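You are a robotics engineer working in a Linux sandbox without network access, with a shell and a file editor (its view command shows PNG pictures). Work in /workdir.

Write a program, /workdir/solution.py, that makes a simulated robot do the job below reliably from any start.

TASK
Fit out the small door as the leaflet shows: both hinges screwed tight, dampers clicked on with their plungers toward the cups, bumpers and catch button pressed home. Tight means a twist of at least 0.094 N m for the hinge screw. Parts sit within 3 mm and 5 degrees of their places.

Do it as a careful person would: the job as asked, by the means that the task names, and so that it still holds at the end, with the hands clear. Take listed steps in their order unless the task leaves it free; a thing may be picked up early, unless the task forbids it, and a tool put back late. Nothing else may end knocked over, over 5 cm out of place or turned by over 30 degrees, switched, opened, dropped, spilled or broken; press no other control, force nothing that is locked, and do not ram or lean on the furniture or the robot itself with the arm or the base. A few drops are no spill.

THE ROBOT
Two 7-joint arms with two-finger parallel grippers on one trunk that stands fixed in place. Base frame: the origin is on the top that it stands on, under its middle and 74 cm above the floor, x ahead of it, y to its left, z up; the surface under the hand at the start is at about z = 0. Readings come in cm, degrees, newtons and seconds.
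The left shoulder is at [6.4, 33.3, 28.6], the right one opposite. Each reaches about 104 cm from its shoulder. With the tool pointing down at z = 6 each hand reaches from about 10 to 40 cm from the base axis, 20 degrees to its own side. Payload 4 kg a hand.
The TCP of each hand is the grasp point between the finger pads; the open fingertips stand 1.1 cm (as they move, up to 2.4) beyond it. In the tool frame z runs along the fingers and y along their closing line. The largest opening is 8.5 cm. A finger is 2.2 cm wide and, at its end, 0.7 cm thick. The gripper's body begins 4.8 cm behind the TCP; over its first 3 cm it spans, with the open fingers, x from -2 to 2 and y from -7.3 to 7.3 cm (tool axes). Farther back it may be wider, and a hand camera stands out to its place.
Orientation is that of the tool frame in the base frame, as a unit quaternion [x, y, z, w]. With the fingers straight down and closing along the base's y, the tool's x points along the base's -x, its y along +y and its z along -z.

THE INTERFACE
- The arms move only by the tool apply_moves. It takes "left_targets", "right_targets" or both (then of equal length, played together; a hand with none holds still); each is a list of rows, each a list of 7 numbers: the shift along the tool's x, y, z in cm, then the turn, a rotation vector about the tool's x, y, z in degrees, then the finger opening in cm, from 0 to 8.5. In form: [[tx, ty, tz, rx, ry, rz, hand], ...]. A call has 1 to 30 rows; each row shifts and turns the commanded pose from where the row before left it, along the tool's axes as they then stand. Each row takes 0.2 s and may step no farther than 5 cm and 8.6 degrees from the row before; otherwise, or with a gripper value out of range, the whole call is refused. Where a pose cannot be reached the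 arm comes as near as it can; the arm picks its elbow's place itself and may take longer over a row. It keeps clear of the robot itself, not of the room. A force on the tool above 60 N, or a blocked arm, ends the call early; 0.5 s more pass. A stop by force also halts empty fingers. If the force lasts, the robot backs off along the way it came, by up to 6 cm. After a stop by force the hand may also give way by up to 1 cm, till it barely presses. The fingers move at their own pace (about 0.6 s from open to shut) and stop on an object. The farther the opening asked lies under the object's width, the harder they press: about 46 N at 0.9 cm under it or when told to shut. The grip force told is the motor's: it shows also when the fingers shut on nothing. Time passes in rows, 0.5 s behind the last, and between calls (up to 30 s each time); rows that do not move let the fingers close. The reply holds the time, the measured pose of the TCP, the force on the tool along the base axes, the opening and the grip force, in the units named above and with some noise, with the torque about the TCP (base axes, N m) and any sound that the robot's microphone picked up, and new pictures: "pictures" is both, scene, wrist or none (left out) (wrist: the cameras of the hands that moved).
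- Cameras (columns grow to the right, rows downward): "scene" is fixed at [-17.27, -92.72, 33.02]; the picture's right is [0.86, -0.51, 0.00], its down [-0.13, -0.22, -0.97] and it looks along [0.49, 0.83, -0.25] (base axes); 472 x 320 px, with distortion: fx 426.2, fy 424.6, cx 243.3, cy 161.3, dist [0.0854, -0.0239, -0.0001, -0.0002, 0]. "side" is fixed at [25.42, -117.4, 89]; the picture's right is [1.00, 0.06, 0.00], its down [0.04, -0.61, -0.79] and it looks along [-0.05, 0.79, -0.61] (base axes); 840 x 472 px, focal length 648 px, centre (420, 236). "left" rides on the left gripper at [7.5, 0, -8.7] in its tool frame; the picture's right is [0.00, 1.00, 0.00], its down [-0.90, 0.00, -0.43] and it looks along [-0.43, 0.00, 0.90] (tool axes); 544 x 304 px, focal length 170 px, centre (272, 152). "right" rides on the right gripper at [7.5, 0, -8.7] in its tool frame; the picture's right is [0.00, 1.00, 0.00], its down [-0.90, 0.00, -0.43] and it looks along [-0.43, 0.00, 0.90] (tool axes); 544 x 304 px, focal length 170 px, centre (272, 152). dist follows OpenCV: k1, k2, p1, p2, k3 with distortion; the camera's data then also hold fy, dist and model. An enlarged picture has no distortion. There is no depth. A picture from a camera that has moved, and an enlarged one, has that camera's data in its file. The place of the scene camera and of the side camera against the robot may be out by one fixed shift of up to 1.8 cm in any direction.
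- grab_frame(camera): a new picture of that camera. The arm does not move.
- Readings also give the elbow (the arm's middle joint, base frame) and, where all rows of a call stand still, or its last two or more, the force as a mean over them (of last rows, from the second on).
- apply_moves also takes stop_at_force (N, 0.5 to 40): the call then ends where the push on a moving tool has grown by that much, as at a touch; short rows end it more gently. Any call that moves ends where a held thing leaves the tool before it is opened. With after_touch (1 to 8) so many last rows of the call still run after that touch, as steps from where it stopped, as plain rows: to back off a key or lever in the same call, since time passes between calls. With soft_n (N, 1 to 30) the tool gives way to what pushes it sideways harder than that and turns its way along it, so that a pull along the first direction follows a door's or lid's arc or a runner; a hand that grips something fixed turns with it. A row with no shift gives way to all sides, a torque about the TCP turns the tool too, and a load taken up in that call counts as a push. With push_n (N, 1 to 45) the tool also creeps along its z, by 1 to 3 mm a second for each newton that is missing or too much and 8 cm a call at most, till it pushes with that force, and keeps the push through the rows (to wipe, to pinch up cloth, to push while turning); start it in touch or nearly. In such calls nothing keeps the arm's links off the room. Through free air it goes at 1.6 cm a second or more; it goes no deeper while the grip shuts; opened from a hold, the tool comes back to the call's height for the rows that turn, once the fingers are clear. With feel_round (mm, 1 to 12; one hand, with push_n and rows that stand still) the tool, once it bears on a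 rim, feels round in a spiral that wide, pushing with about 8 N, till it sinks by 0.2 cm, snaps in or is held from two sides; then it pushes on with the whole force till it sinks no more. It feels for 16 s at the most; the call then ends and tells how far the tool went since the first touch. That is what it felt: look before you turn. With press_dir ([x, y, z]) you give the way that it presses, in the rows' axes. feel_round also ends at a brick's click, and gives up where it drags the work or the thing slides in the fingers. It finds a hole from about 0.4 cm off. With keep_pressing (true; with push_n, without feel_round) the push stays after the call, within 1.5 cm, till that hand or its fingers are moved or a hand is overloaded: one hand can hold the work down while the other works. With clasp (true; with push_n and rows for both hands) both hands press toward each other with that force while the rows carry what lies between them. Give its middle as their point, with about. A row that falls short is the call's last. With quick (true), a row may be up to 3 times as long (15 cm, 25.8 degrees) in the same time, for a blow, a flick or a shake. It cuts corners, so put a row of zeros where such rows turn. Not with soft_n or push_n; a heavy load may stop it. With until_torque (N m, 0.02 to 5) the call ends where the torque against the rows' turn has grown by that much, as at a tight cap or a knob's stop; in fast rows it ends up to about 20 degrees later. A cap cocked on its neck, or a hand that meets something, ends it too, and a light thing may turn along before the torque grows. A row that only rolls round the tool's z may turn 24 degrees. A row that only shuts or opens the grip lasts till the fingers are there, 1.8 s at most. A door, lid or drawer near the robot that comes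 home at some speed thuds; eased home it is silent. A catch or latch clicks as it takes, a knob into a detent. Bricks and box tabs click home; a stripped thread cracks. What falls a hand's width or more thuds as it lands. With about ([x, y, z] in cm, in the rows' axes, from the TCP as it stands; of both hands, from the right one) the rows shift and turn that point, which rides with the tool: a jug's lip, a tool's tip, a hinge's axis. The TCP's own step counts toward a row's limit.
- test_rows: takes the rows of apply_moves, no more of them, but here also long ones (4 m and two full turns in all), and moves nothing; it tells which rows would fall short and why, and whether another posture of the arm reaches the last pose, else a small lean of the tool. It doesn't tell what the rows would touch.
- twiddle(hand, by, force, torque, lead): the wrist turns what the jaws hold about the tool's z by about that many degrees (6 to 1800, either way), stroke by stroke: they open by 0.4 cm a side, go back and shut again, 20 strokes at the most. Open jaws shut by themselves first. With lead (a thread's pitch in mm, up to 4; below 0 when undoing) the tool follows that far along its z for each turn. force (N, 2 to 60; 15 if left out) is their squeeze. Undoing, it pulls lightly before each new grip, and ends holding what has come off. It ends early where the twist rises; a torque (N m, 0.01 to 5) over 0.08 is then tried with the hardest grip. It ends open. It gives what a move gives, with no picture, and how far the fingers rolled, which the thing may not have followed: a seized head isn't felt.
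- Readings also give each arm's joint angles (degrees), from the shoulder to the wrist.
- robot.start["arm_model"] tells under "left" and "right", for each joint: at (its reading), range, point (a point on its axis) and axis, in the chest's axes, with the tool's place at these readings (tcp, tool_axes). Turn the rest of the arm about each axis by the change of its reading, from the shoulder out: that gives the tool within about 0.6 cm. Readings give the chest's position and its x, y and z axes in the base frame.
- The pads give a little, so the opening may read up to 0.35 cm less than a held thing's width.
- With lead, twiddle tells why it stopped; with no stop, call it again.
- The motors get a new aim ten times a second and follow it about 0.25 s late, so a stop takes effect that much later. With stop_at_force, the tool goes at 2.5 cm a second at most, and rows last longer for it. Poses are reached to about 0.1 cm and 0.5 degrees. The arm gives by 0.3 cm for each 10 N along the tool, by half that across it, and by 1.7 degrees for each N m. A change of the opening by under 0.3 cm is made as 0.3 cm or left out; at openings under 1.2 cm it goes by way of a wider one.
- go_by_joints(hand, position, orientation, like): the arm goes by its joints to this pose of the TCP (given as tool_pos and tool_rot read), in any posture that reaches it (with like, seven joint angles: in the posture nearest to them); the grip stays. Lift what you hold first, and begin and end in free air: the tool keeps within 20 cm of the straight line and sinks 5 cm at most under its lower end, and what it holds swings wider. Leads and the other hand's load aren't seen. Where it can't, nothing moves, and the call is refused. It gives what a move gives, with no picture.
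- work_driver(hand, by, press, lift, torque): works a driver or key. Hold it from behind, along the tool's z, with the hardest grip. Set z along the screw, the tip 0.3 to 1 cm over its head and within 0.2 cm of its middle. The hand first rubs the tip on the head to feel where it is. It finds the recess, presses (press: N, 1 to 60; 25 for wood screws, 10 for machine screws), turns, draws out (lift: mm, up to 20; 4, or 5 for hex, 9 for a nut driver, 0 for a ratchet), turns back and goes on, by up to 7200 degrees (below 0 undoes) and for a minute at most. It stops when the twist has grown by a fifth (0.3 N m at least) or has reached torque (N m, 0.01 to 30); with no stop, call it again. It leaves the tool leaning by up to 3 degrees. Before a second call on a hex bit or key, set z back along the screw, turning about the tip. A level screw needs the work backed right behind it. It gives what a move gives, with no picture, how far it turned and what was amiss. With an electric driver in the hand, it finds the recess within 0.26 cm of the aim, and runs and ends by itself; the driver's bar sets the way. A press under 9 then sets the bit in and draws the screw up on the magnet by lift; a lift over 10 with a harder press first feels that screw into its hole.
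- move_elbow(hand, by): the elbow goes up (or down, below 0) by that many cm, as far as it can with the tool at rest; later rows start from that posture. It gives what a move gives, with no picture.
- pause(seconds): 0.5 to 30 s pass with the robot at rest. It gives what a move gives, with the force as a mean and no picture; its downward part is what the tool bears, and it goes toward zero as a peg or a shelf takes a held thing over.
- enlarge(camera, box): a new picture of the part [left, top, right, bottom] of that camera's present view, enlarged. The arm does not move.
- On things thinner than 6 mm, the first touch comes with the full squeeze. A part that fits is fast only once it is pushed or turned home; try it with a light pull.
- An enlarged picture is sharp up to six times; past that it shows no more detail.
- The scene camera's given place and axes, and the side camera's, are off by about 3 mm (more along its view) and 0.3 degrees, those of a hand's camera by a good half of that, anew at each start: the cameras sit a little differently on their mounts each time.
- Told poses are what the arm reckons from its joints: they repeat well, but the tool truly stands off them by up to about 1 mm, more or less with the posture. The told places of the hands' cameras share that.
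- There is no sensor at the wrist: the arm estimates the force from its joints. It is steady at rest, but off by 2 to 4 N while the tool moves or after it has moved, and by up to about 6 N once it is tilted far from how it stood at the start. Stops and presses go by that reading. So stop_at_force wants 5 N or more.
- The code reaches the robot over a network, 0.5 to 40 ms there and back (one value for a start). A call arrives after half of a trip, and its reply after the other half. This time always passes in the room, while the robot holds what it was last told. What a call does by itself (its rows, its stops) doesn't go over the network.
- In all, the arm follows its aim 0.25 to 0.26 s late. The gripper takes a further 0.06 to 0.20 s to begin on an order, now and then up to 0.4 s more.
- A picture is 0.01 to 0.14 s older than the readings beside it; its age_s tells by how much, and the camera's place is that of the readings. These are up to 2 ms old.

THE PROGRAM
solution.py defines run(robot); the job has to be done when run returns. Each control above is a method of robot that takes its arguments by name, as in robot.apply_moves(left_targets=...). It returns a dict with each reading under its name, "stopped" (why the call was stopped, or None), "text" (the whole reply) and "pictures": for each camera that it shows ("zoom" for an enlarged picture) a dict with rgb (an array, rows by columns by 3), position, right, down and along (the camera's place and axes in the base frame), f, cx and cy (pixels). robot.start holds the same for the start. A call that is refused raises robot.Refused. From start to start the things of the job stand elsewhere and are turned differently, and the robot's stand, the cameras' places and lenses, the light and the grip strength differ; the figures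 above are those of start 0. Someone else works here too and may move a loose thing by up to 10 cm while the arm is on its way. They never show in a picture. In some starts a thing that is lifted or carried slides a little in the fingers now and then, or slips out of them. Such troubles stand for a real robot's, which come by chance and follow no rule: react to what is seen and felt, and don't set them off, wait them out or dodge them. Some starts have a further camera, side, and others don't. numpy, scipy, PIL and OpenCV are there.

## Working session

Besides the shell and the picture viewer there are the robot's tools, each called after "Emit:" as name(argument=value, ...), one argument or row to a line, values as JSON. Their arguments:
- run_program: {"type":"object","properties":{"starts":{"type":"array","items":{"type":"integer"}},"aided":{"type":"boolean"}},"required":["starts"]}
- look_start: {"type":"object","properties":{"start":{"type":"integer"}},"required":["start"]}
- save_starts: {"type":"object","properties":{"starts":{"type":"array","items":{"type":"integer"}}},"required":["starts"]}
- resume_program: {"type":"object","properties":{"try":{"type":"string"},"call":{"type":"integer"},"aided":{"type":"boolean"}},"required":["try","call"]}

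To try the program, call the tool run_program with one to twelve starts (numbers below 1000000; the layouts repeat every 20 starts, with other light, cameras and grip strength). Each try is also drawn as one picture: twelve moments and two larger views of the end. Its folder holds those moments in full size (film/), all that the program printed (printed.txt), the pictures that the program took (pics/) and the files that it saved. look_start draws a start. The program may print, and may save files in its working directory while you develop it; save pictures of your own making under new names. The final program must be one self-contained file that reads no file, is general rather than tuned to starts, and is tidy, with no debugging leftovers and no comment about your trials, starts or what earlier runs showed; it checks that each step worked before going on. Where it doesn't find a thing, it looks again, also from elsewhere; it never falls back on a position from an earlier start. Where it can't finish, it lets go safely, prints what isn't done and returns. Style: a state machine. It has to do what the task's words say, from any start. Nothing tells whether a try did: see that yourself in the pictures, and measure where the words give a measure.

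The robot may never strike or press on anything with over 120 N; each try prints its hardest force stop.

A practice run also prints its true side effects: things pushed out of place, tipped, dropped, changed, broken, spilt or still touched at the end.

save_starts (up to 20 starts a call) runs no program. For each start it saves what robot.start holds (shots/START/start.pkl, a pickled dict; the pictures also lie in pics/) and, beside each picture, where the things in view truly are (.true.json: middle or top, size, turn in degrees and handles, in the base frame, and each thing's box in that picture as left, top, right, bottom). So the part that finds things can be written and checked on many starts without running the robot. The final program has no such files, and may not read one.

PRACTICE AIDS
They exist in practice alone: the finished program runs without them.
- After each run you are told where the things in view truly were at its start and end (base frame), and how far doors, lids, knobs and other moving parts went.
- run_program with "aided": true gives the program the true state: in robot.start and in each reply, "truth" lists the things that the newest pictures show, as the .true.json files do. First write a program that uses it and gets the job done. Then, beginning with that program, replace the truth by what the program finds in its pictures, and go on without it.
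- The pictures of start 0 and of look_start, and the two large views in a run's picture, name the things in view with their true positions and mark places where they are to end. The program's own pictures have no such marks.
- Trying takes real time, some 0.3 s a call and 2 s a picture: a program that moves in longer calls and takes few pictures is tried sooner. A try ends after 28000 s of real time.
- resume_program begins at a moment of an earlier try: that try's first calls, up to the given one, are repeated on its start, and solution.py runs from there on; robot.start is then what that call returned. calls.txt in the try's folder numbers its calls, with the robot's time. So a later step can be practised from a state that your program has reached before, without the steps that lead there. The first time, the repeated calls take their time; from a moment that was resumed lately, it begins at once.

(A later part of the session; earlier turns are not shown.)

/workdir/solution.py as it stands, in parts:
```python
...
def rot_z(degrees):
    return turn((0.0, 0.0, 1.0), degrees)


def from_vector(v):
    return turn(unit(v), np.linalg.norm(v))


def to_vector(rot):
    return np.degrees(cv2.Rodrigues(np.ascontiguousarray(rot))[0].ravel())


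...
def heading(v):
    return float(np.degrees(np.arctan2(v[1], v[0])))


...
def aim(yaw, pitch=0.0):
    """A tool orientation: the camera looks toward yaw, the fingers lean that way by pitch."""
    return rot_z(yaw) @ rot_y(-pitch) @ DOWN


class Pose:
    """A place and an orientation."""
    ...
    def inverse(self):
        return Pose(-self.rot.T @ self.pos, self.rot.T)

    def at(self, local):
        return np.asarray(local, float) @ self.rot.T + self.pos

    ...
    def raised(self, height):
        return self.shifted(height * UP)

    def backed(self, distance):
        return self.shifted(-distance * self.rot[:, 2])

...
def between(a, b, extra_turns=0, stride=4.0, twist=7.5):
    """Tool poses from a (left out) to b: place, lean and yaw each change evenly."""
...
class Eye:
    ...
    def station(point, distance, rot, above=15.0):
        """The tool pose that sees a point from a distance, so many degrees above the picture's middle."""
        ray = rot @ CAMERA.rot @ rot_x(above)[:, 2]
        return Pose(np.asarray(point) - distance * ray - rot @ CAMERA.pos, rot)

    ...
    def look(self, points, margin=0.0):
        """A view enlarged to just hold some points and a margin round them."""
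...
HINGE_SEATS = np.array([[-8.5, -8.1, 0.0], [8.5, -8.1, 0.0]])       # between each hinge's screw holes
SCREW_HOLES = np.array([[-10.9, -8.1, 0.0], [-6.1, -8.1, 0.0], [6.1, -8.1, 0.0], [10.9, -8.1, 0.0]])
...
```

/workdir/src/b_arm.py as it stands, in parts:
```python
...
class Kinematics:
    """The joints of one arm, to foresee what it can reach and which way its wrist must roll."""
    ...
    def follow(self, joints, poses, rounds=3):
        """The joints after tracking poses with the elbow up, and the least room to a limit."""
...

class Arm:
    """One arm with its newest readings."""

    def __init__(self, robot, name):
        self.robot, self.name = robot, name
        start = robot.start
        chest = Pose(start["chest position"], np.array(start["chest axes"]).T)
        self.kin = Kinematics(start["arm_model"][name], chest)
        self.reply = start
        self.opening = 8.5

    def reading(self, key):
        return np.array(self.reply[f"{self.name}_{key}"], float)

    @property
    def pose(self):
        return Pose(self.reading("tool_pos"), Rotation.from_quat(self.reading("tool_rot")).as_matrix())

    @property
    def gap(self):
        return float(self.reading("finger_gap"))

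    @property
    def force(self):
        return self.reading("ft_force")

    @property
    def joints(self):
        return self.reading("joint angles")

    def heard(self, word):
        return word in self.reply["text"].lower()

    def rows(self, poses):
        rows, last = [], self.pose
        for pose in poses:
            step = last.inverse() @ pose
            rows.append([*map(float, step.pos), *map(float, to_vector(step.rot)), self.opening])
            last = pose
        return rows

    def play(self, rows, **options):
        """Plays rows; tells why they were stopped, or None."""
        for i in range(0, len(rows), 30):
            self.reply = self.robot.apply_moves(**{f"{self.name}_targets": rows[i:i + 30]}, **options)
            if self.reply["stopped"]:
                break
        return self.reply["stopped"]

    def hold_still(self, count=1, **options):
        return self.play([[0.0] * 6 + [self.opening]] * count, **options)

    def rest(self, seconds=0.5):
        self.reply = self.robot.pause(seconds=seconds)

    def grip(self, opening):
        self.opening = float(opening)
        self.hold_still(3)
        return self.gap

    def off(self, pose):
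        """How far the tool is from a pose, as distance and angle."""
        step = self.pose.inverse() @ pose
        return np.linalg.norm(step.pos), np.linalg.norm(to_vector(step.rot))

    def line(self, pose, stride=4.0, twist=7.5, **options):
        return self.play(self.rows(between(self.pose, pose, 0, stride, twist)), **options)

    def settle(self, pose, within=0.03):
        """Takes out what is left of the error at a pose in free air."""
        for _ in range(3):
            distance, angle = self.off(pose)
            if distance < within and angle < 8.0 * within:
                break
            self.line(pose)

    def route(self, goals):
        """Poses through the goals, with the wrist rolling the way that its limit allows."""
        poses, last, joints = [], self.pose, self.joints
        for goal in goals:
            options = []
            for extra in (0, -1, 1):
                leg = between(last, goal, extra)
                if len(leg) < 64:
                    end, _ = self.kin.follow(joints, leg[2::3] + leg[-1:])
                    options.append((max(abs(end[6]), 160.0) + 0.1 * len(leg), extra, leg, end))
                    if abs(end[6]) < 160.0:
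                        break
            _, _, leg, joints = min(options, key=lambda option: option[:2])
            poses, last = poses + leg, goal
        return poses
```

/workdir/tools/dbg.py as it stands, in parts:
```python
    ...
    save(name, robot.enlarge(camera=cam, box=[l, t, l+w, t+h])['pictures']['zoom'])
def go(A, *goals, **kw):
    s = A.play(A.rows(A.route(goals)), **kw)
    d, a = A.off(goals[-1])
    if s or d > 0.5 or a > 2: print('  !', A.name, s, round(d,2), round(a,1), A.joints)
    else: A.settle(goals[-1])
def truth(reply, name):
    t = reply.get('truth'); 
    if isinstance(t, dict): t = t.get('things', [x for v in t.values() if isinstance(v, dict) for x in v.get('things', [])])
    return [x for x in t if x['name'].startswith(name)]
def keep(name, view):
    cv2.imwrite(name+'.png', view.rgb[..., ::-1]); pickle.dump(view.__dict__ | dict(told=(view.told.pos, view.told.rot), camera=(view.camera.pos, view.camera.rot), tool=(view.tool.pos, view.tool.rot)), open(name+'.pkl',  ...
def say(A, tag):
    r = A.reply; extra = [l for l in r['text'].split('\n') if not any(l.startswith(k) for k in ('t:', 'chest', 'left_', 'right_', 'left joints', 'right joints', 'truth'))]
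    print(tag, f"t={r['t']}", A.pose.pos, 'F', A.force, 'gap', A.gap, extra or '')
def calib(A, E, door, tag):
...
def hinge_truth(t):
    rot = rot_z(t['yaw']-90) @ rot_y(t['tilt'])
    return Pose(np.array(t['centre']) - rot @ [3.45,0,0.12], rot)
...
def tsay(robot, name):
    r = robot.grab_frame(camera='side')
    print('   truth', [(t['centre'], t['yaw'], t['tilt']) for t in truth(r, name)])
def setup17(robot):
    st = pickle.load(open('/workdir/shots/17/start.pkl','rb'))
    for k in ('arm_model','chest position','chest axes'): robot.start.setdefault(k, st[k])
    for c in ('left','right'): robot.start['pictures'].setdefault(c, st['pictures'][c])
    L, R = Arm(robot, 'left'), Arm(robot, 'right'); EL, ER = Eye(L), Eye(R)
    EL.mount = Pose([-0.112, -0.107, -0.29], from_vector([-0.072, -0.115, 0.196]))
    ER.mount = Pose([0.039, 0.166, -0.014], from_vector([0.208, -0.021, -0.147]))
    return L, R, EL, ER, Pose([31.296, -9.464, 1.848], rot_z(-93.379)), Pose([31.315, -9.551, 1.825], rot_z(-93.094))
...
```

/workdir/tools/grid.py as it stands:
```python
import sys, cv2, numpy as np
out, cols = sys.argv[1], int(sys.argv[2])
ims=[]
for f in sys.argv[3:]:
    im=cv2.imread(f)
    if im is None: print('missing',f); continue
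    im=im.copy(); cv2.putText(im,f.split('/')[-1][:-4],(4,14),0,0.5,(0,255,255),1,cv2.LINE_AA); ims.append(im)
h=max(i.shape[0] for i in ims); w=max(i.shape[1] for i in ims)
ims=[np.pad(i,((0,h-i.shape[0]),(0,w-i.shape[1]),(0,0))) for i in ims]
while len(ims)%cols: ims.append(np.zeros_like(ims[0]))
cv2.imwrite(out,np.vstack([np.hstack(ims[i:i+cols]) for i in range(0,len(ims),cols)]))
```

```bash
cd /workdir; python3 - <<'E'
s=open('src/b_arm.py').read()
a=s.index('class Arm:')
s=s[:a]+'''class Arm:
    """One arm with its newest readings and the pose that it was last told to take."""

    def __init__(self, robot, name):
        self.robot, self.name = robot, name
        start = robot.start
        chest = Pose(start["chest position"], np.array(start["chest axes"]).T)
        self.kin = Kinematics(start["arm_model"][name], chest)
        self.reply = start
        self.opening = 8.5
        self.goal, self.free_moves = self.pose, 5

    def reading(self, key):
        return np.array(self.reply[f"{self.name}_{key}"], float)

    @property
    def pose(self):
        return Pose(self.reading("tool_pos"), Rotation.from_quat(self.reading("tool_rot")).as_matrix())

    @property
    def gap(self):
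        return float(self.reading("finger_gap"))

    @property
    def force(self):
        return self.reading("ft_force")

    @property
    def joints(self):
        return self.reading("joint angles")

    def heard(self, word):
        return word in self.reply["text"].lower()

    def take(self, reply):
        """Takes the reply of a call that left the commanded pose unknown."""
        self.reply = reply
        self.goal, self.free_moves = self.pose, 0
        return reply

    def off(self, pose):
        """How far the tool is from a pose, as distance and angle."""
        step = self.pose.inverse() @ pose
        return np.linalg.norm(step.pos), np.linalg.norm(to_vector(step.rot))

    def rows(self, poses):
        rows, last = [], self.goal
        for pose in poses:
            step = last.inverse() @ pose
            rows.append([*map(float, step.pos), *map(float, to_vector(step.rot)), self.opening])
            last = pose
        return rows

    def play(self, poses, **options):
        """Moves through poses; tells whether the last one was reached unhindered."""
        for first in range(0, len(poses), 30):
            part = poses[first:first + 30]
            self.reply = self.robot.apply_moves(**{f"{self.name}_targets": self.rows(part)}, **options)
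            distance, angle = self.off(part[-1])
            if self.reply["stopped"] or "push_n" in options or distance > 0.8 or angle > 3.0:
                self.take(self.reply)
                return False
            self.goal = part[-1]
        return True

    def line(self, pose, stride=4.0, **options):
        return self.play(between(self.goal, pose, 0, stride), **options)

    def fly(self, poses, **options):
        """A move in free air. The joints stick a little, so only the mean error is taken out."""
        if not self.play(poses, **options):
            return False
        self.free_moves += 1
        error = self.goal.inverse() @ self.pose
        share = 1.0 / min(self.free_moves + 1, 8)
        self.goal = self.goal @ Pose(share * error.pos, from_vector(share * to_vector(error.rot)))
        return True

    def hold_still(self, count=1, **options):
        return self.play([self.goal] * count, **options)

    def rest(self, seconds=0.5):
        self.reply = self.robot.pause(seconds=seconds)

    def grip(self, opening):
        self.opening = float(opening)
        self.hold_still()
        return self.gap

    def route(self, goals, stride=4.5, twist=8.0):
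        """Poses through the goals, with the wrist rolling the way that its limit allows."""
        poses, last, joints = [], self.goal, self.joints
        for goal in goals:
            options = []
            for extra in (0, -1, 1):
                leg = between(last, goal, extra, stride, twist)
                if len(leg) * twist < 520:
                    end, _ = self.kin.follow(joints, between(last, goal, extra, 12.0, 24.0))
                    options.append((max(abs(end[6]), 160.0) + 0.01 * len(leg) * twist, extra, leg, end))
                    if abs(end[6]) < 160.0:
                        break
            _, _, leg, joints = min(options, key=lambda option: option[:2])
            poses, last = poses + leg, goal
        return poses
'''
open('src/b_arm.py','w').write(s)
s=open('tools/dbg.py').read()
a=s.index('def go(A'); b=s.index('def truth(')
s=s[:a]+'''def go(A, *goals, **kw):
    poses = A.route(goals, 12, 22) if kw.get('quick') else A.route(goals)
    if not A.fly(poses, **kw):
        d, a = A.off(goals[-1]); print('  !', A.name, A.reply['stopped'], round(d,2), round(a,1), A.joints)
'''+s[b:]
s=s.replace("extra or '')","[e[:110] for e in extra] or '')")
s+='''
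def lean_for(A, p, want=27.0):
    h = heading(A.kin.shoulder - np.asarray(p))
    for pitch in range(0, 60, 2):
        P = Pose(p, aim(h, pitch))
        if np.linalg.norm(P.pos - A.kin.wrist_length*P.rot[:,2] - A.kin.shoulder) > want: return h, pitch
'''
open('tools/dbg.py','w').write(s)
E
cat > tools/e5.py <<'E'

def run(robot):
    L, R, EL, ER, dl, dr = setup17(robot)
    hs = [hinge_truth(t) for t in truth(robot.start, 'soft-close')]
    screws = [np.array(t['centre']) for t in truth(robot.start, 'hinge screw') if t['tilt'] == 0]
    go(R, R.pose.raised(6), Pose([34,-50,32], aim(-180)), quick=True)
    for k, h in enumerate(hs):
        G = Pose([3.6, 0, 0.35+2.38], aim(0))     # camera on the cup's side
        L.opening = 3.5
        go(L, (h@G).raised(12), (h@G).raised(3), quick=True)
        go(L, h@G); L.grip(0.5); say(L,'gripped')
        L.line((h@G).backed(3), stride=1)
        seat = dl @ Pose(HINGE_SEATS[k]+[0,0,0.25], rot_z(-90))
        go(L, (h@G).raised(6), (seat@G).raised(6), (seat@G).raised(1.6))
        L.rest(); v = EL.look(seat.at([[0,0,0],[2,0,2]]), 2); keep(f'h{k}_over', v)
        for dz in (1.2,0.9,0.6,0.3,0.0,-0.2):
            L.line((seat@G).raised(dz), stride=0.2); print('   ', dz, L.pose.pos-(seat@G).pos, L.force)
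        keep(f'h{k}_in', EL.look(seat.at([[0,0,0],[2,0,0]]), 2))
        L.grip(3.0); L.line(L.goal.raised(3)); L.rest()
        keep(f'h{k}_free', EL.look(seat.at([[0,0,0],[2,0,0]]), 2)); tsay(robot,'s')
        go(L, L.goal.raised(8))
    go(L, Pose([32,30,30], aim(90)), quick=True)
    for k, s in enumerate(screws):
        h, pitch = lean_for(R, s+[0,0,2.5]); print(h, pitch)
        rot = aim(h, pitch); head = np.array([s[0], s[1], 2.85]); grip = np.array([0.5,0,2.4-0.25])
        P = Pose(head - rot@grip, rot)
        R.opening = 2.2
        go(R, P.backed(22), P.backed(3)); R.rest(); keep(f's{k}_hover', ER.look(s, 1.5))
        go(R, P); R.grip(0.0); R.line(P.raised(2.5), stride=0.5); say(R,'lifted')
        keep(f's{k}_held', ER.look(R.pose.at([0,0,2.8]), 1.5))
        hole = dr.at(SCREW_HOLES[2+k]); rot = aim(dr.yaw-90, pitch)
        Q = Pose(hole+[0,0,0.25+1.45]-rot@grip, rot)
        go(R, P.raised(6), Q.raised(6), Q.raised(0.4)); R.rest(); keep(f's{k}_over', ER.look(hole+[0,0,0.8], 1.5))
        for dz in (0.0,-0.2,-0.4,-0.6,-0.8,-1.0):
            R.line(Q.raised(dz), stride=0.1); print('   ', dz, R.pose.pos-Q.pos, R.force)
            if R.force[2] > 7: break
        keep(f's{k}_in', ER.look(hole+[0,0,0.8], 1.5))
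        R.line(R.goal.raised(0.15)); R.grip(1.8); R.line(R.goal.raised(3)); R.rest(); keep(f's{k}_free', ER.look(hole+[0,0,0.8], 1.5)); tsay(robot,'hinge screw')
        go(R, R.goal.raised(8))
E
cat src/[a-d]_*.py tools/dbg.py tools/e5.py > solution.py
```

```text
(no output)
```

Emit:
run_program(
  starts=[17],
  aided=true,
)

```text
start 17: the program ran to its end; ended at 85 s after 86 calls; force stops 0; side effects: none; picture: runs/009_start17/film.png
truly, at the start (base frame, cm): small door middle [31.3, -9.5, 1.0], turned -93.0 degrees; soft-close hinge middle [36.6, 25.3, 2.4], turned -101.0 degrees; soft-close hinge middle [35.0, 17.0, 2.4], turned -101.0 degrees; clip-on damper middle [26.7, 27.1, 3.7], turned -101.0 degrees; clip-on damper middle [25.2, 18.9, 3.7], turned -101.0 degrees; hinge screw middle [16.7, -34.5, 0.3], turned -96.0 degrees; hinge screw middle [23.3, -37.3, 2.3], turned -91.0 degrees; hinge screw middle [23.2, -41.3, 2.3], turned -91.0 degrees; hinge screw middle [23.7, -51.5, 0.3], turned -149.0 degrees; push-in bumper middle [27.2, -29.9, 0.6], turned 97.0 degrees; push-in bumper middle [28.5, -39.3, 2.3], turned -91.0 degrees; catch button middle [28.5, -44.3, 2.3], turned -91.0 degrees; electric cross screwdriver middle [42.7, -35.7, 15.9], turned -86.0 degrees; cross screwdriver middle [43.4, -44.2, 10.1], turned -86.0 degrees; way bar (green end pushed in: it drives in; red: o middle [42.2, -35.7, 10.8], slid to 0.5 (shut -0.5, open 0.5); electric cross screwdriver shaft middle [42.8, -35.6, 5.5], turned to 0.0 degrees (shut 0.0, open 360.0)
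truly, at the end (base frame, cm): small door middle [31.4, -9.6, 1.0], turned -93.0 degrees; soft-close hinge middle [20.2, -0.6, 2.1], turned -93.0 degrees; soft-close hinge middle [19.3, -17.6, 2.1], turned -92.0 degrees; clip-on damper middle [26.7, 27.1, 3.7], turned -101.0 degrees; clip-on damper middle [25.2, 18.9, 3.7], turned -101.0 degrees; hinge screw middle [16.7, -34.5, 0.3], turned -96.0 degrees; hinge screw middle [23.0, -15.3, 2.8], turned -77.0 degrees; hinge screw middle [22.7, -20.1, 2.7], turned -70.0 degrees; hinge screw middle [23.7, -51.5, 0.3], turned -149.0 degrees; push-in bumper middle [27.2, -29.9, 0.6], turned 97.0 degrees; push-in bumper middle [28.5, -39.3, 2.3], turned -91.0 degrees; catch button middle [28.5, -44.3, 2.3], turned -91.0 degrees; screw board middle [25.7, -39.3, 1.1], turned -91.0 degrees; electric cross screwdriver middle [42.7, -35.7, 15.9], turned -86.0 degrees; way bar (green end pushed in: it drives in; red: o middle [42.2, -35.7, 10.8], slid to 0.5 (shut -0.5, open 0.5); electric cross screwdriver shaft middle [42.8, -35.6, 5.5], turned to 0.0 degrees (shut 0.0, open 360.0)
truly, parts that move: way bar (green end pushed in: it drives in; red: o slides from -5 (shut) to 5 (open) mm: 5 at the start, 5 to 5 on the way, 5 at the end; electric cross screwdriver shaft turns from 0 (shut) to 360 (open) degrees: 0 at the start, 0 to 0 on the way, 0 at the end
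gripped t=9.0 [36.24 25.37  5.03] F [ 0.1 -0.2 -0.3] gap 1.59 
    1.2 [0.01 0.04 1.16] [-0.9 -1.  -0.6]
    0.9 [-0.07 -0.03  1.08] [-1.8 -0.7  3.6]
    0.6 [-0.08 -0.06  0.65] [-2.9 -1.6  0.6]
    0.3 [-0.05 -0.02  0.28] [-2.5 -3.2 -0.2]
    0.0 [-0.06 -0.04  0.03] [-1.2 -1.4  2. ]
    -0.2 [-0.07 -0.04  0.02] [-1.8  0.4  6.1]
   truth [([31.4, -9.5, 1.0], -93.0, 0), ([20.2, -0.3, 2.1], -93.0, 3), ([35.0, 17.0, 2.4], -101.0, 3)]
gripped t=27.5 [34.71 17.04  5.04] F [-0.2 -1.   1.1] gap 1.59 
    1.2 [ 0.   -0.05  1.12] [-0.5 -1.2 -1. ]
    0.9 [-0.01 -0.01  0.84] [-0.3 -1.2 -1.2]
    0.6 [ 0.   -0.02  0.56] [-0.9 -0.5 -0.1]
    0.3 [-0.02 -0.02  0.27] [-0.7 -0.5 -0.9]
    0.0 [ 0.01 -0.02  0.06] [-1.  -1.1 -0.2]
    -0.2 [ 0.   -0.03  0.05] [-2.1  1.2  5.6]
   truth [([31.4, -9.5, 1.0], -93.0, 0), ([20.2, -0.3, 2.1], -93.0, 3), ([19.2, -17.3, 2.1], -93.0, 3), ([25.7, -39.3, 1.1], -91.0, 0)]
166.01052222391638 16
lifted t=52.3 [ 23.38 -37.36   7.58] F [-1.7  0.1 -0.9] gap 0.87 
    0.0 [-0.04 -0.02  0.07] [-1.5 -0.5  0.9]
    -0.2 [-0.01 -0.03 -0.22] [-0.8 -2.  -2.4]
    -0.4 [-0.02 -0.03 -0.22] [-1.5 -2.2  3. ]
    -0.6 [-0.02 -0.02 -0.23] [-2.  -2.4  9.7]
   truth [([16.7, -34.5, 0.3], -96.0, 80), ([22.9, -15.2, 2.8], -77.0, 0), ([23.2, -41.3, 2.3], -91.0, 0), ([23.7, -51.5, 0.3], -149.0, 80)]
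154.21297526969957 14
lifted t=72.3 [ 23.23 -41.3    7.58] F [-1.5 -1.9 -1.3] gap 0.93 
    0.0 [-0.03 -0.03 -0.03] [-1.1 -1.4 -0.6]
    -0.2 [ 0.05 -0.13 -0.21] [-0.4 -0.7 -1.1]
    -0.4 [ 0.05 -0.14 -0.21] [-1.  -0.7  5.9]
    -0.6 [ 0.05 -0.13 -0.22] [-1.7 -0.8 12.8]
   truth [([16.7, -34.5, 0.3], -96.0, 80), ([23.0, -15.3, 2.8], -77.0, 0), ([22.7, -20.1, 2.7], -70.0, 0), ([23.7, -51.5, 0.3], -149.0, 80)]
```

```bash
cd /workdir; cd $(ls -d runs/* | tail -1); pwd; head -8 printed.txt; tail -1 calls.txt; python3 ../../tools/grid.py ../../view/a.png 3 h0_in.png h0_free.png h1_free.png s0_held.png s0_over.png s0_in.png s0_free.png s1_in.png s1_free.png
```

```text
/workdir/runs/009_start17
gripped t=9.0 [36.24 25.37  5.03] F [ 0.1 -0.2 -0.3] gap 1.59 
    1.2 [0.01 0.04 1.16] [-0.9 -1.  -0.6]
    0.9 [-0.07 -0.03  1.08] [-1.8 -0.7  3.6]
    0.6 [-0.08 -0.06  0.65] [-2.9 -1.6  0.6]
    0.3 [-0.05 -0.02  0.28] [-2.5 -3.2 -0.2]
    0.0 [-0.06 -0.04  0.03] [-1.2 -1.4  2. ]
    -0.2 [-0.07 -0.04  0.02] [-1.8  0.4  6.1]
   truth [([31.4, -9.5, 1.0], -93.0, 0), ([20.2, -0.3, 2.1], -93.0, 3), ([35.0, 17.0, 2.4], -101.0, 3)]
86 85.1 s apply_moves
```

View /workdir/view/a.png

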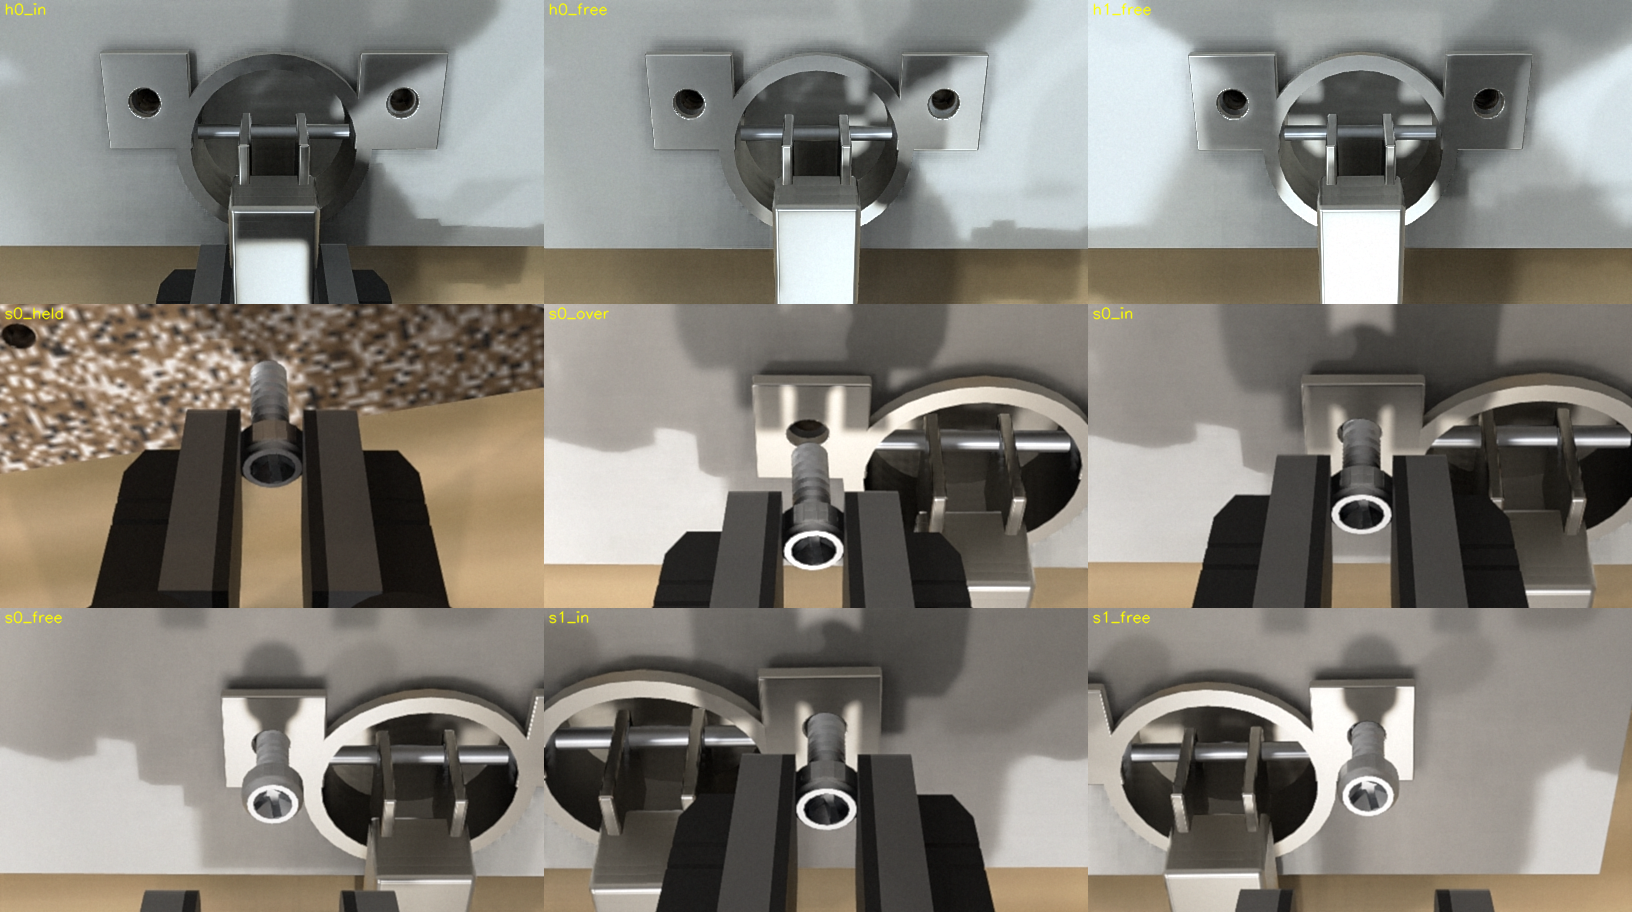

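```bash
cd /workdir; cat > tools/e7.py <<'E'

def run(robot):
    L, R, EL, ER, dl, dr = setup17(robot)
    R.opening = R.gap; L.opening = L.gap
    rot = aim(-176)
    G = Pose([42.72,-35.66,20.3], rot)
    R.opening = 6.0
    go(R, R.goal.raised(14), Pose([34,-30,32],rot), G.raised(7)); R.rest(); keep('drv_hover', ER.look([42.7,-35.7,21], 4))
    go(R, G); R.grip(0.0); say(R,'gripped')
    R.line(G.raised(9), stride=1.5); say(R,'lifted')
    tip = np.array([0,0,20.3-0.6])
    for k, s in enumerate(([23.0,-15.28,3.67],[22.68,-20.1,3.62])):
        rot = aim(dr.yaw-90+90*k)
        Q = Pose(np.array(s)+[0,0,0.6]-rot@tip, rot)
        go(R, R.goal.raised(1), Q.raised(5), Q); R.rest(); print(R.joints)
        keep(f'drv_over{k}', ER.look(s, 2.5))
        go(L, EL.station(s, 22, aim(-100, 35), 20)); L.rest(); keep(f'drv_side{k}', EL.look(s, 2.0))
        R.take(robot.work_driver(hand='right', by=3600, press=(20,10)[k])); print(R.reply['text'][-500:]); say(R,'driven')
        keep(f'drv_done{k}', EL.look(s, 2.0))
        R.line(R.goal.raised(2)); tsay(robot,'hinge screw')
    go(L, Pose([32,25,25], aim(-100)))
    go(R, R.goal.raised(8), G.raised(9), G.raised(7.0)); R.rest(); keep('drv_back', ER.look([42.8,-35.6,7], 3))
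    R.line(G, stride=1, stop_at_force=12); say(R,'back'); R.grip(6); R.line(R.goal.raised(8)); tsay(robot,'elec')
E
cat src/[a-d]_*.py tools/dbg.py tools/e7.py > solution.py
```

```text
(no output)
```

Emit:
resume_program(
  try="009_start17",
  call=86,
  aided=true,
)

```text
start 17: the program crashed; ended at 104 s after 13 calls; force stops 0; side effects: fit tools power is still touched; picture: runs/010_start17/film.png
truly, at the start (base frame, cm): small door middle [31.3, -9.5, 1.0], turned -93.0 degrees; soft-close hinge middle [36.6, 25.3, 2.4], turned -101.0 degrees; soft-close hinge middle [35.0, 17.0, 2.4], turned -101.0 degrees; clip-on damper middle [26.7, 27.1, 3.7], turned -101.0 degrees; clip-on damper middle [25.2, 18.9, 3.7], turned -101.0 degrees; hinge screw middle [16.7, -34.5, 0.3], turned -96.0 degrees; hinge screw middle [23.3, -37.3, 2.3], turned -91.0 degrees; hinge screw middle [23.2, -41.3, 2.3], turned -91.0 degrees; hinge screw middle [23.7, -51.5, 0.3], turned -149.0 degrees; push-in bumper middle [27.2, -29.9, 0.6], turned 97.0 degrees; push-in bumper middle [28.5, -39.3, 2.3], turned -91.0 degrees; catch button middle [28.5, -44.3, 2.3], turned -91.0 degrees; electric cross screwdriver middle [42.7, -35.7, 15.9], turned -86.0 degrees; cross screwdriver middle [43.4, -44.2, 10.1], turned -86.0 degrees; way bar (green end pushed in: it drives in; red: o middle [42.2, -35.7, 10.8], slid to 0.5 (shut -0.5, open 0.5); electric cross screwdriver shaft middle [42.8, -35.6, 5.5], turned to 0.0 degrees (shut 0.0, open 360.0)
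truly, at the end (base frame, cm): small door middle [31.4, -9.6, 1.0], turned -93.0 degrees; soft-close hinge middle [20.2, -0.6, 2.1], turned -93.0 degrees; soft-close hinge middle [19.3, -17.6, 2.1], turned -92.0 degrees; clip-on damper middle [26.7, 27.1, 3.7], turned -101.0 degrees; clip-on damper middle [25.2, 18.9, 3.7], turned -101.0 degrees; hinge screw middle [16.7, -34.5, 0.3], turned -96.0 degrees; hinge screw middle [23.0, -15.3, 2.8], turned -77.0 degrees; hinge screw middle [22.7, -20.1, 2.7], turned -70.0 degrees; hinge screw middle [23.7, -51.5, 0.3], turned -149.0 degrees; push-in bumper middle [27.2, -29.9, 0.6], turned 97.0 degrees; push-in bumper middle [28.5, -39.3, 2.3], turned -91.0 degrees; catch button middle [28.5, -44.3, 2.3], turned -91.0 degrees; electric cross screwdriver middle [23.0, -16.0, 19.4], turned -94.0 degrees; way bar (green end pushed in: it drives in; red: o middle [22.5, -15.9, 14.4], slid to 0.5 (shut -0.5, open 0.5); electric cross screwdriver shaft middle [23.0, -15.9, 9.0], turned to 0.0 degrees (shut 0.0, open 360.0); screw board middle [25.7, -39.3, 1.1], turned -91.0 degrees
truly, parts that move: way bar (green end pushed in: it drives in; red: o slides from -5 (shut) to 5 (open) mm: 5 at the start, 5 to 5 on the way, 5 at the end; electric cross screwdriver shaft turns from 0 (shut) to 360 (open) degrees: 0 at the start, 0 to 0 on the way, 0 at the end
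gripped t=92.0 [ 42.72 -35.56  20.27] F [-0.6 -2.  -1.1] gap 4.2 
lifted t=93.9 [ 42.78 -35.64  29.34] F [ 0.  -1.1 -3.3] gap 4.2 
[-47.7 -19.3 -71.9 121.9 -20.   65.8 -17.5]
Traceback (most recent call last):
  File "solution.py", line 604, in run
    R.take(robot.work_driver(hand='right', by=3600, press=(20,10)[k])); print(R.reply['text'][-500:]); say(R,'driven')
           ~~~~~~~~~~~~~~~~~^^^^^^^^^^^^^^^^^^^^^^^^^^^^^^^^^^^^^^^^^
Refused: null is not a number from 0 to 20
```

```bash
cd /workdir; cd $(ls -d runs/* | tail -1); pwd; tail -1 calls.txt; python3 ../../tools/grid.py ../../view/a.png 3 drv_over0.png drv_side0.png drv_done0.png drv_over1.png drv_side1.png drv_done1.png drv_hover.png drv_back.png
```

```text
/workdir/runs/010_start17
98 104.4 s enlarge
missing drv_done0.png
missing drv_over1.png
missing drv_side1.png
missing drv_done1.png
missing drv_back.png[ WARN:0@0.014] global loadsave.cpp:275 findDecoder imread_('drv_done0.png'): can't open/read file: check file path/integrity
[ WARN:0@0.014] global loadsave.cpp:275 findDecoder imread_('drv_over1.png'): can't open/read file: check file path/integrity
[ WARN:0@0.014] global loadsave.cpp:275 findDecoder imread_('drv_side1.png'): can't open/read file: check file path/integrity
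[ WARN:0@0.014] global loadsave.cpp:275 findDecoder imread_('drv_done1.png'): can't open/read file: check file path/integrity
[ WARN:0@0.017] global loadsave.cpp:275 findDecoder imread_('drv_back.png'): can't open/read file: check file path/integrity
```

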